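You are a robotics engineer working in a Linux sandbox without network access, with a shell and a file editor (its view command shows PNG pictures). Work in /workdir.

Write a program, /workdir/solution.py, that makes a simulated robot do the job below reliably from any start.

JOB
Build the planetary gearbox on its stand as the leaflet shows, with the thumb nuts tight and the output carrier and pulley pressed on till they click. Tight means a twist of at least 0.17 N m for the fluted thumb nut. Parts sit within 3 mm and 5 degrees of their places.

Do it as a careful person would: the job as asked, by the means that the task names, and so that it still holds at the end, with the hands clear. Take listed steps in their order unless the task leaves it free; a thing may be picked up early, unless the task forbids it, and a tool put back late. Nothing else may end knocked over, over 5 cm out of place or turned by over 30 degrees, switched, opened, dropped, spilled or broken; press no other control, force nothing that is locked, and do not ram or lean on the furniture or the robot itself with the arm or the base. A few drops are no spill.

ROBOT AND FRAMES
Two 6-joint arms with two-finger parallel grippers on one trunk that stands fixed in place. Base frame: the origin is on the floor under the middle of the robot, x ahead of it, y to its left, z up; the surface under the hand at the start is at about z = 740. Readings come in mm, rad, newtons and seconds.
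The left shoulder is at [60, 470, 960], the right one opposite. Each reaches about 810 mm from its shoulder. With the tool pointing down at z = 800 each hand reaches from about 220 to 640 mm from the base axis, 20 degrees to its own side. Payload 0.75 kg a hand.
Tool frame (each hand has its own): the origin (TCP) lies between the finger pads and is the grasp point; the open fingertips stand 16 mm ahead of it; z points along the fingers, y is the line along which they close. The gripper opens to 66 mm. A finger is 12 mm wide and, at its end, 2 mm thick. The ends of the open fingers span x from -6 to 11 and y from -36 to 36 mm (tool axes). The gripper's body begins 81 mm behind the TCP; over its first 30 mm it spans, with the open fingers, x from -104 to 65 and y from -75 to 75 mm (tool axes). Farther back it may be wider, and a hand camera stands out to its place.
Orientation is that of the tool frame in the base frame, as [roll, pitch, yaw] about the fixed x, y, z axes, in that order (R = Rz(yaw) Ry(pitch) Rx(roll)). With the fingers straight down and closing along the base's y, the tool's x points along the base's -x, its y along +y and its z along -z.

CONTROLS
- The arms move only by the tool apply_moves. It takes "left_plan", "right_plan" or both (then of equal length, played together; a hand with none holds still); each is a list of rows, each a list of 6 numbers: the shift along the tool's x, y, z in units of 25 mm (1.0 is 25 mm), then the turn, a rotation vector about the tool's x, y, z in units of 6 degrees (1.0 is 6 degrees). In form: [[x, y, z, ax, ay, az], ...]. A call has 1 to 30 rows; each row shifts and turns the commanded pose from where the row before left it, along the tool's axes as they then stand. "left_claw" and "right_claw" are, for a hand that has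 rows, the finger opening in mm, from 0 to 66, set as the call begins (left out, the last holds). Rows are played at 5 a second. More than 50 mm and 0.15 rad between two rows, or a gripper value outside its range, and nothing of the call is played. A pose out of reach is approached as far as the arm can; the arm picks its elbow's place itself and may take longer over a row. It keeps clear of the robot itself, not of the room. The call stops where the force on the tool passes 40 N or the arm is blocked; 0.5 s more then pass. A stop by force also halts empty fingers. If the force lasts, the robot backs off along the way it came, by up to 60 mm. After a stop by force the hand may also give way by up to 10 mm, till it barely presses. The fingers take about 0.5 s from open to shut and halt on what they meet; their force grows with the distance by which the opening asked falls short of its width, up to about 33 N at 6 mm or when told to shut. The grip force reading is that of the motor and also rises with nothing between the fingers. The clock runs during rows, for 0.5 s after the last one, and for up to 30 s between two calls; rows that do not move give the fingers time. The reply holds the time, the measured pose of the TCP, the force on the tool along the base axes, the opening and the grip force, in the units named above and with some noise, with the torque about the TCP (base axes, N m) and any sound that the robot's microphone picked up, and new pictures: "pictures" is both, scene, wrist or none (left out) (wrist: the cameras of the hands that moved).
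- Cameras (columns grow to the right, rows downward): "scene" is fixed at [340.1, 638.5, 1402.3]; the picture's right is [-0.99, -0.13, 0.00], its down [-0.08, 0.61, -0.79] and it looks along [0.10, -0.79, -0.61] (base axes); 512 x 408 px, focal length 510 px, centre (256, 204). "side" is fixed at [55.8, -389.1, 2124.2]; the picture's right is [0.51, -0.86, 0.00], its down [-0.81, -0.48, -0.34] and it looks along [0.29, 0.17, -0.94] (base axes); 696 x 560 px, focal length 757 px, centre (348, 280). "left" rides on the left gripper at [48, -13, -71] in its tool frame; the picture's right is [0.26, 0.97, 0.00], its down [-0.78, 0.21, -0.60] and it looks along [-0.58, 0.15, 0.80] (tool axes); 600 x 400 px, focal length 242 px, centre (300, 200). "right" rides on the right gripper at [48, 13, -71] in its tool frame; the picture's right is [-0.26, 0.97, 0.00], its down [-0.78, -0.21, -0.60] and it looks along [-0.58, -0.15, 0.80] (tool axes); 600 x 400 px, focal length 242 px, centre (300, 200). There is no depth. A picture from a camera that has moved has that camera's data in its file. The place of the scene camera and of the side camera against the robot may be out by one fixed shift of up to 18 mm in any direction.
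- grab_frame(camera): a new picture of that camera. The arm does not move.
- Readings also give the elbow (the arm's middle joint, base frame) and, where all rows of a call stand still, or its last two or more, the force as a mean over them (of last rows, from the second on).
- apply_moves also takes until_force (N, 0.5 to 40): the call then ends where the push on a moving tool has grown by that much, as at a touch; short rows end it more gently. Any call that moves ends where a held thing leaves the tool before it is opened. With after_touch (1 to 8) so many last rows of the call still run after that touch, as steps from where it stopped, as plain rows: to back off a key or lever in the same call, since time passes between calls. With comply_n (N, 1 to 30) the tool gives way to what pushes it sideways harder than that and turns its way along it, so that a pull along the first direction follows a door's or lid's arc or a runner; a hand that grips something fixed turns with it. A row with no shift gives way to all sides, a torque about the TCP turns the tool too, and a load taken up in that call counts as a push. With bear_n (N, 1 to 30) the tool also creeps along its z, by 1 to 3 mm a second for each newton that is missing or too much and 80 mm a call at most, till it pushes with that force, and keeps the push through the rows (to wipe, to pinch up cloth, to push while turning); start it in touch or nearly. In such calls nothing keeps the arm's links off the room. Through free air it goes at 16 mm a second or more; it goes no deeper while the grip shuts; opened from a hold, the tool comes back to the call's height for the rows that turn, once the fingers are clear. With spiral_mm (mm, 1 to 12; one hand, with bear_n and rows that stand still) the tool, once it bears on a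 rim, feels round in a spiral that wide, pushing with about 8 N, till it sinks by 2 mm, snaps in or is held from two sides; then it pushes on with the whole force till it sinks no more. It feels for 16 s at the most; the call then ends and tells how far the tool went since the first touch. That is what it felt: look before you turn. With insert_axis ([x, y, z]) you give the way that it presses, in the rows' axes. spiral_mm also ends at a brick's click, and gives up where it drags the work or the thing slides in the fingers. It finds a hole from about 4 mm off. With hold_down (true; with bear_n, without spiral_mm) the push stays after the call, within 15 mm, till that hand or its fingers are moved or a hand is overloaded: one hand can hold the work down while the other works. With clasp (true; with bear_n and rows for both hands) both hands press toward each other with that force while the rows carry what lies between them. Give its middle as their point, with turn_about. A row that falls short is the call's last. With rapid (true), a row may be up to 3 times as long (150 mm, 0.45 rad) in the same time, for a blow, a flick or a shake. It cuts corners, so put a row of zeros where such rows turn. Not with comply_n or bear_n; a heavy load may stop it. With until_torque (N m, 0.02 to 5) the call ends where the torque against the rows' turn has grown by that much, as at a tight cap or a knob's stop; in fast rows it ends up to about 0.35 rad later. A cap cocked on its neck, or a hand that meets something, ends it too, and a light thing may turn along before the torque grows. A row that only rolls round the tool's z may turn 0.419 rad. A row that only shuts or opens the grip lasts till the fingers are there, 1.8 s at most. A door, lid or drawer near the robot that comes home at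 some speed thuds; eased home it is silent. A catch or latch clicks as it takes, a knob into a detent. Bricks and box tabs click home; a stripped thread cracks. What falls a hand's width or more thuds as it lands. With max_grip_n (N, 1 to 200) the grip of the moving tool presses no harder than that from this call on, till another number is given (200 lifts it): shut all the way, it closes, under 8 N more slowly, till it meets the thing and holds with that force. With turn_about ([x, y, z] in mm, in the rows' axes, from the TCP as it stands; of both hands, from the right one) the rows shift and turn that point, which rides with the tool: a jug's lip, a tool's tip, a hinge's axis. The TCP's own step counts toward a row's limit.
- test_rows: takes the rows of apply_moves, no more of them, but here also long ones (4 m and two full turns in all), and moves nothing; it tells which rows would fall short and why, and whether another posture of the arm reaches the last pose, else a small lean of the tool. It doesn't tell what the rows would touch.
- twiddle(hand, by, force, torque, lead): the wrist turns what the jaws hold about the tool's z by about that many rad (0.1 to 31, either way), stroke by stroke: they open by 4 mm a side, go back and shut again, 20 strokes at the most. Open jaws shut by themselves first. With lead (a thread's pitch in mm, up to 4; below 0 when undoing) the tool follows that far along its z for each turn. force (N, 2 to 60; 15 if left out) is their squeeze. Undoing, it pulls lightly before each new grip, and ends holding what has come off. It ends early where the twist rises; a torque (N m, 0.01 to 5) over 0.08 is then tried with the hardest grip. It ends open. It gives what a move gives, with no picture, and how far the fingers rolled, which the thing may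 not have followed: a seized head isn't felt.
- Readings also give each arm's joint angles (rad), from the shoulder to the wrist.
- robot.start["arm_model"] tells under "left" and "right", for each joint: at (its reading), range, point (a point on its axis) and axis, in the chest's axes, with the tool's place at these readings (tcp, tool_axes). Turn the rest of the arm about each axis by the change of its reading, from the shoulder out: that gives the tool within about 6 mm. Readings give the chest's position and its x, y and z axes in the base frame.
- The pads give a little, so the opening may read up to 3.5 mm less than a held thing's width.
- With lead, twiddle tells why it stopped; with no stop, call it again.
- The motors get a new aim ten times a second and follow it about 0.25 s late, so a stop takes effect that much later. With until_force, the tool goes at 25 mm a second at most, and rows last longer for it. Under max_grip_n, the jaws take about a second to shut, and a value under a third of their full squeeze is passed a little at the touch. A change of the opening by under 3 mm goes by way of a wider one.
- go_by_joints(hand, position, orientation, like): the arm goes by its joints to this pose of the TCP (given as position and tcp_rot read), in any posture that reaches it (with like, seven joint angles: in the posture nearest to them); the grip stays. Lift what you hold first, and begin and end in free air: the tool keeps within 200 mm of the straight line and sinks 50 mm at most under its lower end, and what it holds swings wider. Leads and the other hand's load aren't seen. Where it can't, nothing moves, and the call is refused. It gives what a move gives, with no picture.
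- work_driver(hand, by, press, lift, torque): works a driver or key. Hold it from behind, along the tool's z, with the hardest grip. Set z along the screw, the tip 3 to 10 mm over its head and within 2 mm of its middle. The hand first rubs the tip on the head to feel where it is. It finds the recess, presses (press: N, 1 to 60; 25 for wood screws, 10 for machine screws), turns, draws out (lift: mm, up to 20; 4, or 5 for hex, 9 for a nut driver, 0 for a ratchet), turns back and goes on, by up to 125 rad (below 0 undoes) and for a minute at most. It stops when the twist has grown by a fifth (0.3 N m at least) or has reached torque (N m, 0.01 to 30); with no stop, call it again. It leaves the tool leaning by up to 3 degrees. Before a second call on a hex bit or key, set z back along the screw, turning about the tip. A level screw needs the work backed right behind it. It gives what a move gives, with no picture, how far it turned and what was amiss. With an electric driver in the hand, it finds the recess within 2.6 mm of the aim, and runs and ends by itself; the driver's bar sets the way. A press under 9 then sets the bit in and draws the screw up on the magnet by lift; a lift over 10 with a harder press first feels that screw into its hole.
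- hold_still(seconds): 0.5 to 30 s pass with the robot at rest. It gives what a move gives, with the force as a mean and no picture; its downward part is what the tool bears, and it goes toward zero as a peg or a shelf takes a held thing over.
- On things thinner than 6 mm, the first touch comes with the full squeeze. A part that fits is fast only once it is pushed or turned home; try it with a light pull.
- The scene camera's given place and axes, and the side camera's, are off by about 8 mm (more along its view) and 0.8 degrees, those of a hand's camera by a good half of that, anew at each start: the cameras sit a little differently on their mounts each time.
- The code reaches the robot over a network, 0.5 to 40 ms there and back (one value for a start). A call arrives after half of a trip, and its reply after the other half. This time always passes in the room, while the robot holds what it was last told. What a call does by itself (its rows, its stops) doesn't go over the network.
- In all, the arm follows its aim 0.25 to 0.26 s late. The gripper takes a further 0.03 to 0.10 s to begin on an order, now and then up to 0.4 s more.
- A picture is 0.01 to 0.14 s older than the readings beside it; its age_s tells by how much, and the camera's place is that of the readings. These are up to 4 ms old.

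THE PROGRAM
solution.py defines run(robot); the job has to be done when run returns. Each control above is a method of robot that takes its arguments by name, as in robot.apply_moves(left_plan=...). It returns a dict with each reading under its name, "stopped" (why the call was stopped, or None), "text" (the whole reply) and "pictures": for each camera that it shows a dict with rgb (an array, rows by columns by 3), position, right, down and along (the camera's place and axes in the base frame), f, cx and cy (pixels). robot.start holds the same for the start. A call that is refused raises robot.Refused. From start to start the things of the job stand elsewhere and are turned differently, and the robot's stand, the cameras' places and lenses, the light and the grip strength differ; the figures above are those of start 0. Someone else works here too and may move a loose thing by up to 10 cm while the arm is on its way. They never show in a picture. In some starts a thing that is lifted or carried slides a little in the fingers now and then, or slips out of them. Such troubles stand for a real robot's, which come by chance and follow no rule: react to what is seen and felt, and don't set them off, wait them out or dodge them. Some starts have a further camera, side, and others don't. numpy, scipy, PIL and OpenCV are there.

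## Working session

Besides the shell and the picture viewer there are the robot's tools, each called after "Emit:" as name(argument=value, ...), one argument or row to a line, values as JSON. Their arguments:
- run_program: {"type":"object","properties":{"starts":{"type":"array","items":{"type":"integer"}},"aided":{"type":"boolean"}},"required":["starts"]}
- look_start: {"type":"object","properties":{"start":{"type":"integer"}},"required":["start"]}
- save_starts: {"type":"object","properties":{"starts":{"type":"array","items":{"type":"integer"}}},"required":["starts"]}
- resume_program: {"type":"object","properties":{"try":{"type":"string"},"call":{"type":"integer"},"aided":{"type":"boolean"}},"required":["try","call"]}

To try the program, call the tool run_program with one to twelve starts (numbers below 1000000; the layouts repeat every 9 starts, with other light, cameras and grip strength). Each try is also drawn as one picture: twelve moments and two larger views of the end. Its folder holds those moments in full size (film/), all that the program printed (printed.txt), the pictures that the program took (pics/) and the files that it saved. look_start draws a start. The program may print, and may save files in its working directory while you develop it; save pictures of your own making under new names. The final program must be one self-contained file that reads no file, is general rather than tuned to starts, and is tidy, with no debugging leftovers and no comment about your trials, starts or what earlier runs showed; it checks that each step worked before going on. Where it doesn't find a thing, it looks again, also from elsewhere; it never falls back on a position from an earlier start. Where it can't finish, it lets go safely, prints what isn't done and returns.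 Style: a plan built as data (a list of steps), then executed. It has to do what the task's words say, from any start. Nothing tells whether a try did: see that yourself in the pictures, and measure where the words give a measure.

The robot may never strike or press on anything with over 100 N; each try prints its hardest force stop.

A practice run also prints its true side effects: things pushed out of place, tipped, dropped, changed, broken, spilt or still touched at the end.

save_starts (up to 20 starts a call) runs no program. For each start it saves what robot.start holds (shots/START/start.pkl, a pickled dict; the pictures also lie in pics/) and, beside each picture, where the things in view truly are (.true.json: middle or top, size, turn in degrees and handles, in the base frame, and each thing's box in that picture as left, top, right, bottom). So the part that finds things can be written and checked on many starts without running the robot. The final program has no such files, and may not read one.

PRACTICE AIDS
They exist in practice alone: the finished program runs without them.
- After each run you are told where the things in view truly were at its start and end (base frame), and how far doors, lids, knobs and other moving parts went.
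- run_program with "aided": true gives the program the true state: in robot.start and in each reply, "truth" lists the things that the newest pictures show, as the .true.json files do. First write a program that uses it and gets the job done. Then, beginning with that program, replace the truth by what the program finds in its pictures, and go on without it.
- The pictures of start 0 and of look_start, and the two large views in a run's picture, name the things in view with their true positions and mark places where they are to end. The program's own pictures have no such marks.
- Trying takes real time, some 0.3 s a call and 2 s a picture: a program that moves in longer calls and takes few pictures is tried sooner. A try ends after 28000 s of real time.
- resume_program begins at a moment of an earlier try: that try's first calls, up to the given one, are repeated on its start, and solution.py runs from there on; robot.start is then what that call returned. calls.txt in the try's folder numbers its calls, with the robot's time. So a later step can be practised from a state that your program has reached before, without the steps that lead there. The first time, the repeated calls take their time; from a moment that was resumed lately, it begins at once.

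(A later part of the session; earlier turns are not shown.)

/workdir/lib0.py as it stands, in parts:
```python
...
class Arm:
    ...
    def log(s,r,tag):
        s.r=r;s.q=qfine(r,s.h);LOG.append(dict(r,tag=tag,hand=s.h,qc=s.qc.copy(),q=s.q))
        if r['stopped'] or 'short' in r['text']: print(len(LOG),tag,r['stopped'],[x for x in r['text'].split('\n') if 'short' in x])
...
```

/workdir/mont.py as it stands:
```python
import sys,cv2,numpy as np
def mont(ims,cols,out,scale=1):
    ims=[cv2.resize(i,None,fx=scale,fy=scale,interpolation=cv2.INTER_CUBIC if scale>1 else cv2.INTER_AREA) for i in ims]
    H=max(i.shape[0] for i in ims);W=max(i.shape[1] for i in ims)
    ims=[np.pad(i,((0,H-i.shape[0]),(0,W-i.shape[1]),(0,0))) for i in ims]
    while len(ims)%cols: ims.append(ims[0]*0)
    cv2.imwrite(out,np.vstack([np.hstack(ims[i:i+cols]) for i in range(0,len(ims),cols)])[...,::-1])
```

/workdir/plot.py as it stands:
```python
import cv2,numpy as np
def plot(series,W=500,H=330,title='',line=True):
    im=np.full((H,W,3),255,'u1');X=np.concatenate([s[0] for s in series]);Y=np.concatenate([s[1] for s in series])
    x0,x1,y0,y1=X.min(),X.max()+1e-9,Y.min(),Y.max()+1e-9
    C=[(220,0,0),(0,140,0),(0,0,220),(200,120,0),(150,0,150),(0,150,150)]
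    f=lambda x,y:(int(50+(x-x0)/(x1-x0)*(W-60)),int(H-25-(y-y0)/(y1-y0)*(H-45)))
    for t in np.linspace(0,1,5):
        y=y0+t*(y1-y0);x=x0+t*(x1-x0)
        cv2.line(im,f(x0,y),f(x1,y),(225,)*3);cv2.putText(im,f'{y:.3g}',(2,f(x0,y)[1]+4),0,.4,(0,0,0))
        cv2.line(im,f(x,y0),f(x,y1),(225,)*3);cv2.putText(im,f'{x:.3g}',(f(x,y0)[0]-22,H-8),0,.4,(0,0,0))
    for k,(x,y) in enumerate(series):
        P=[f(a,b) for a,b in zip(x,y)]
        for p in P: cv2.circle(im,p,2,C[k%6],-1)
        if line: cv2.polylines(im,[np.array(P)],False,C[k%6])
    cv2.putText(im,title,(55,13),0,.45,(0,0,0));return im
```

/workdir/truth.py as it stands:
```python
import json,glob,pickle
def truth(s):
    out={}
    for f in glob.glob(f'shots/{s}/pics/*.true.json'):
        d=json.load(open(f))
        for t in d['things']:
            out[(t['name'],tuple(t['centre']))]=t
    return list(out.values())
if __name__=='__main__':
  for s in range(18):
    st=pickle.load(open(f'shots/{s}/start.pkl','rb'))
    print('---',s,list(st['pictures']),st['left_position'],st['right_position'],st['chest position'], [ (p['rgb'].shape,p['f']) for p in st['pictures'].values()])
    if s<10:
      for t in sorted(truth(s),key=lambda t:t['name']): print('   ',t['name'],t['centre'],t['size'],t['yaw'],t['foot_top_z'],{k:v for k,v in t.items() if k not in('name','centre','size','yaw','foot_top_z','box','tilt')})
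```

View /workdir/v/a.png

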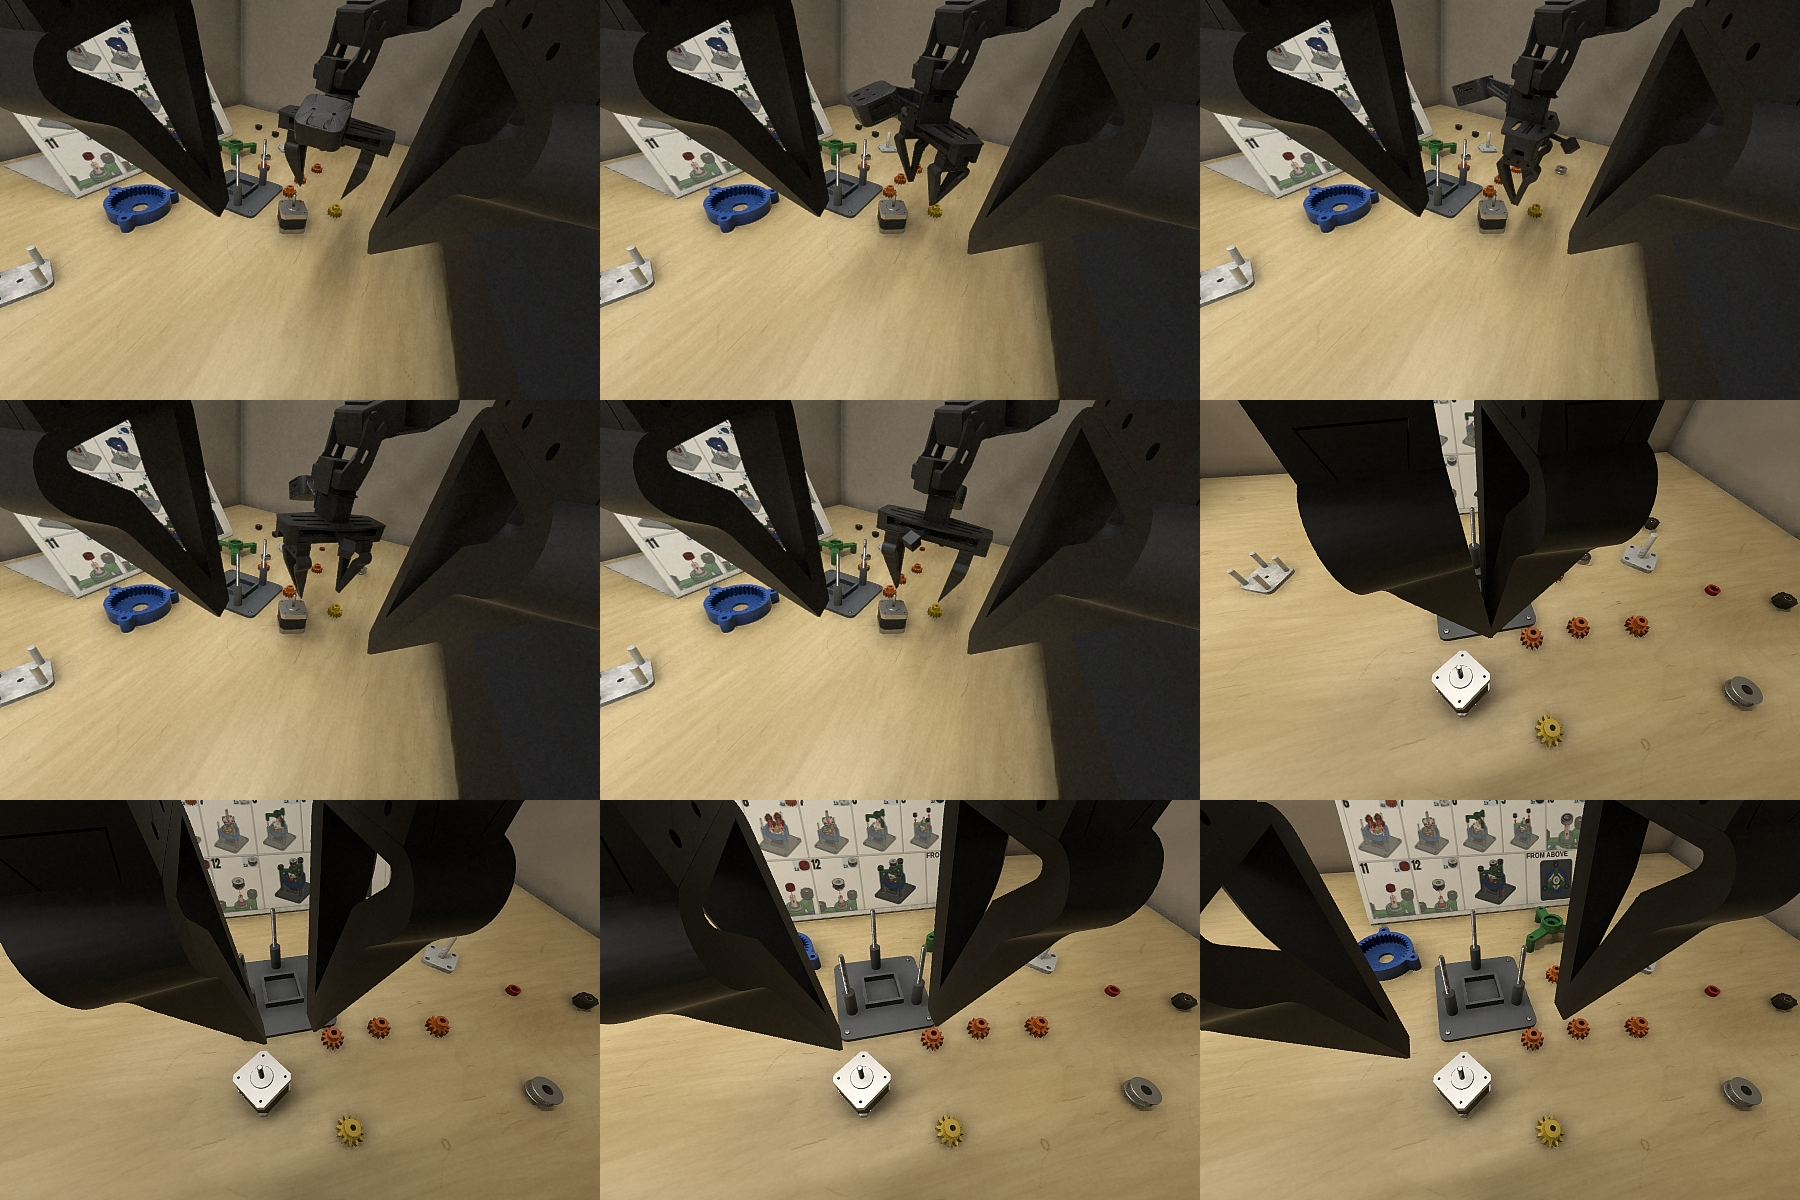

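View /workdir/v/b.png

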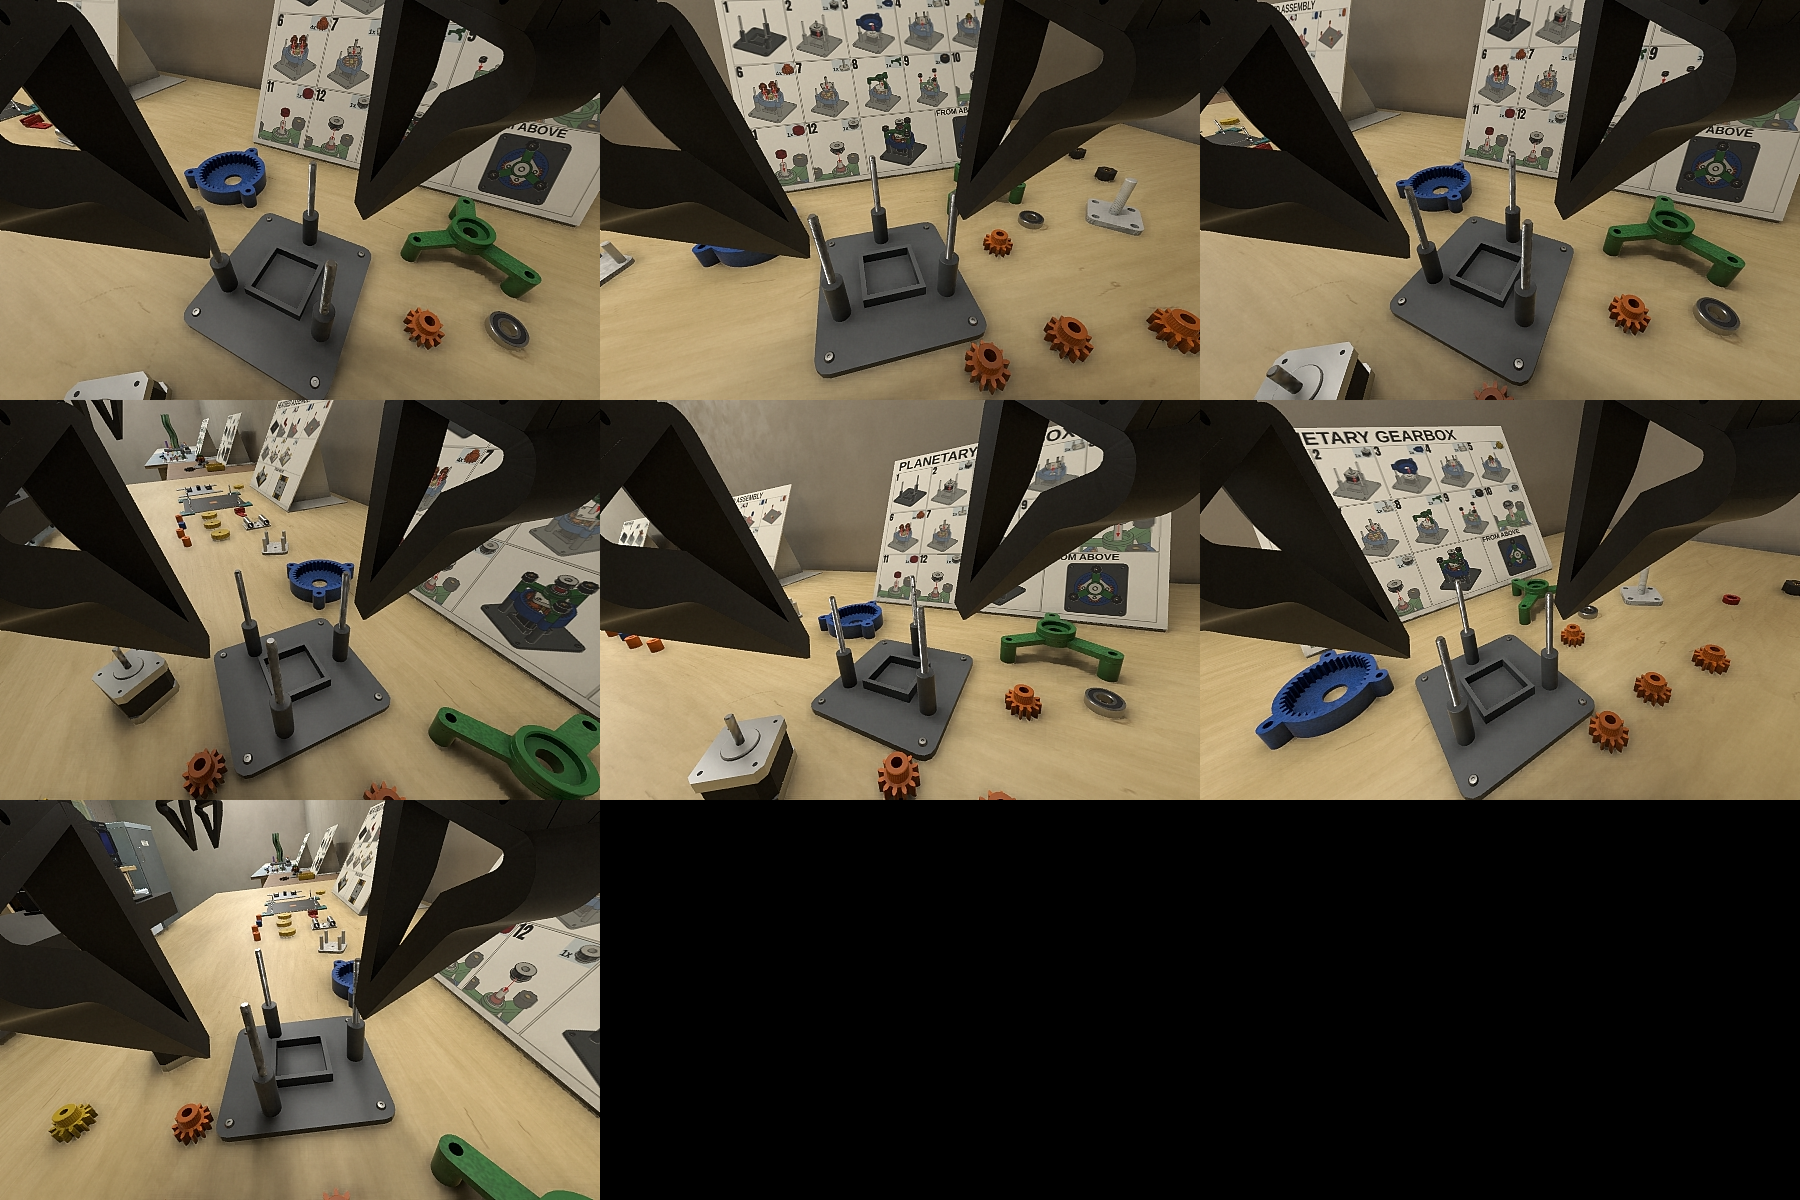

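```bash
cd /workdir
python3 -c "
import pickle;from mont import *
L=pickle.load(open('runs/009_start0/log.pkl','rb'))
N=dict(pulley='belt pulley',sun='sun gear',planet='planet gear',collar='spacer collar',nut='fluted thumb nut',bearing='sealed bearing')
C=dict(pulley=[342,-339,748],sun=[351,-125,749],planet=[440,-275,749],collar=[474,-424,744],nut=[435,-505,748],bearing=[575,-262,744])
ims=[]
for k in N:
  n=0
  for l in L:
    if l['tag'].startswith(k) and l['tag'].split()[1:3] in (['0','-10'],['0','10'],['0','28'],['0','40']):
      b=[t for t in l['truth'] if np.allclose(t['centre'],C[k],atol=2)][0].get('box')
      if b is None: continue
      im=np.pad(l['pictures'][l['hand']]['rgb'],((60,60),(60,60),(0,0)));u,v=(b[0]+b[2])//2+60,(b[1]+b[3])//2+60
      ims.append(im[v-36:v+36,u-36:u+36][::-1,::-1]);n+=1
  while n<4: ims.append(ims[-1]*0);n+=1
mont([(255*(i/255)**.75).astype('u1') for i in ims],8,'v/a.png',3.4)
"
```

```text
Traceback (most recent call last):
  File "<string>", line 15, in <module>
    while n<4: ims.append(ims[-1]*0);n+=1
                          ~~~^^^^
IndexError: list index out of range
```

View /workdir/v/a.png

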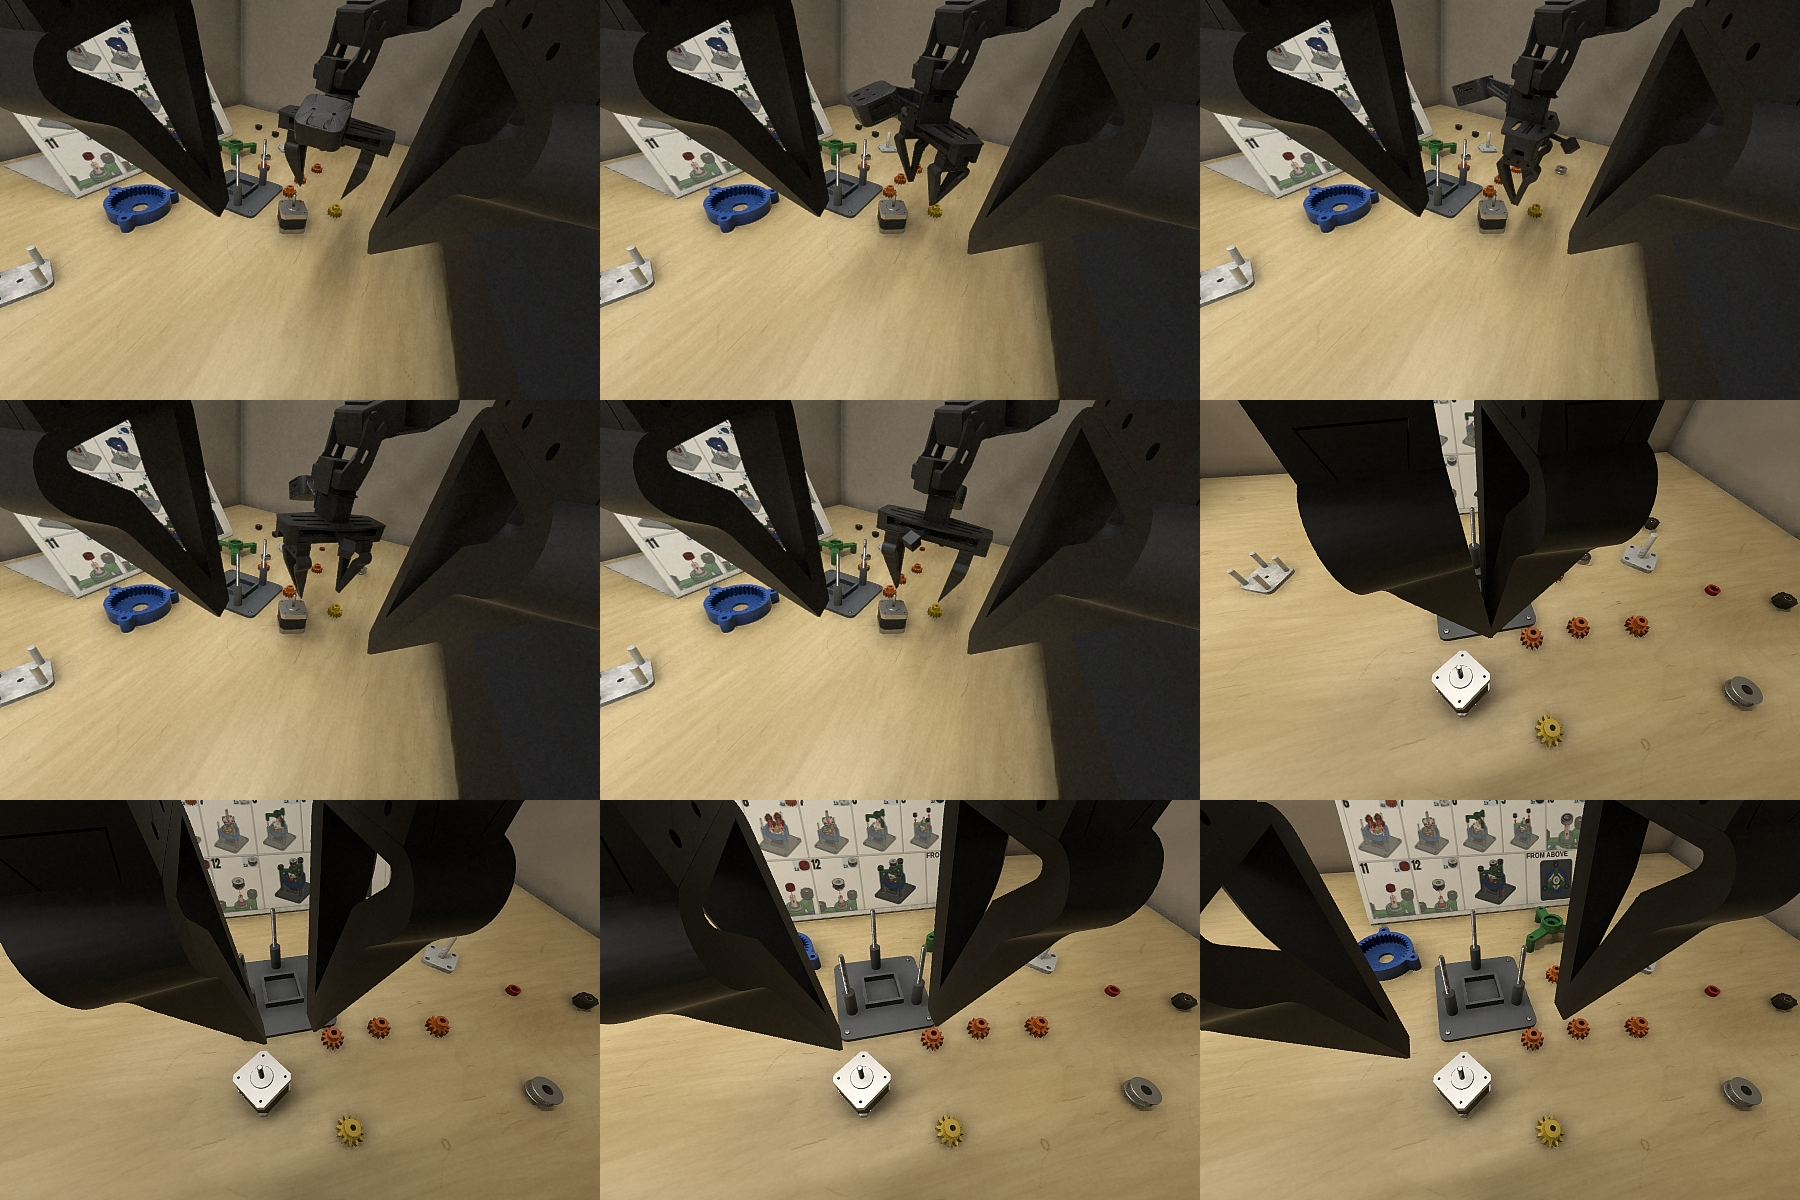

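```bash
cd /workdir; cat >> mont.py <<'E'
def proj(p,X):
    P=np.asarray(X,float)-p['position'];z=P@p['along'];return np.stack([P@p['right']/z*p['f']+p['cx']-.5,P@p['down']/z*p['f']+p['cy']-.5],-1)
def crop(im,uv,r):
    im=np.pad(im,((r+200,)*2,(r+200,)*2,(0,0)));u,v=np.clip(np.round(uv).astype(int),-190,[790,590])+r+200
    return im[v-r:v+r,u-r:u+r]
def gam(i,g=.75): return (255*(i/255)**g).astype('u1')
E
python3 -c "
import pickle;from mont import *
L=pickle.load(open('runs/009_start0/log.pkl','rb'))
print([l['truth'] for l in L if l['tag'].startswith('sun')][0][:2])
C=dict(pulley=[342,-339,748],sun=[351,-125,749],planet=[440,-275,749],collar=[474,-424,744],nut=[435,-505,748],bearing=[575,-262,744])
ims=[]
for k in C:
  n=0
  for l in L:
    if l['tag'].startswith(k) and l['tag'].split()[1:3] in (['0','-10'],['0','28'],['0','40']):
      p=l['pictures'][l['hand']];ims.append(crop(p['rgb'],proj(p,C[k]),40)[::-1,::-1]);n+=1
  while n<3: ims.append(ims[-1]*0);n+=1
mont([gam(i) for i in ims],6,'v/a.png',3.3)
C=dict(out=[557,-354,760],motor=[408,-50,771],carrier=[616,197,750],bridge=[654,-227,760],ring=[639,43,750])
ims=[]
for k in C:
  ls=[l for l in L if l['tag'].startswith(k)]
  for l in (ls[0],ls[-1]):
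      p=l['pictures'][l['hand']];r=90 if k in('bridge','ring') else 60;ims.append(cv2.resize(crop(p['rgb'],proj(p,C[k]),r)[::-1,::-1],(400,400),interpolation=2))
mont([gam(i) for i in ims],4,'v/b.png')
"
```

```text
[{'name': 'sun gear', 'centre': [351.0, -125.0, 749.0], 'size': [27.0, 27.0, 19.0], 'yaw': -113.0, 'tilt': 0, 'foot_top_z': [740.0, 759.0]}, {'name': 'bare stepper motor', 'centre': [408.0, -50.0, 771.0], 'size': [42.0, 42.0, 62.0], 'yaw': -55.0, 'tilt': 0, 'foot_top_z': [740.0, 802.0]}]
```

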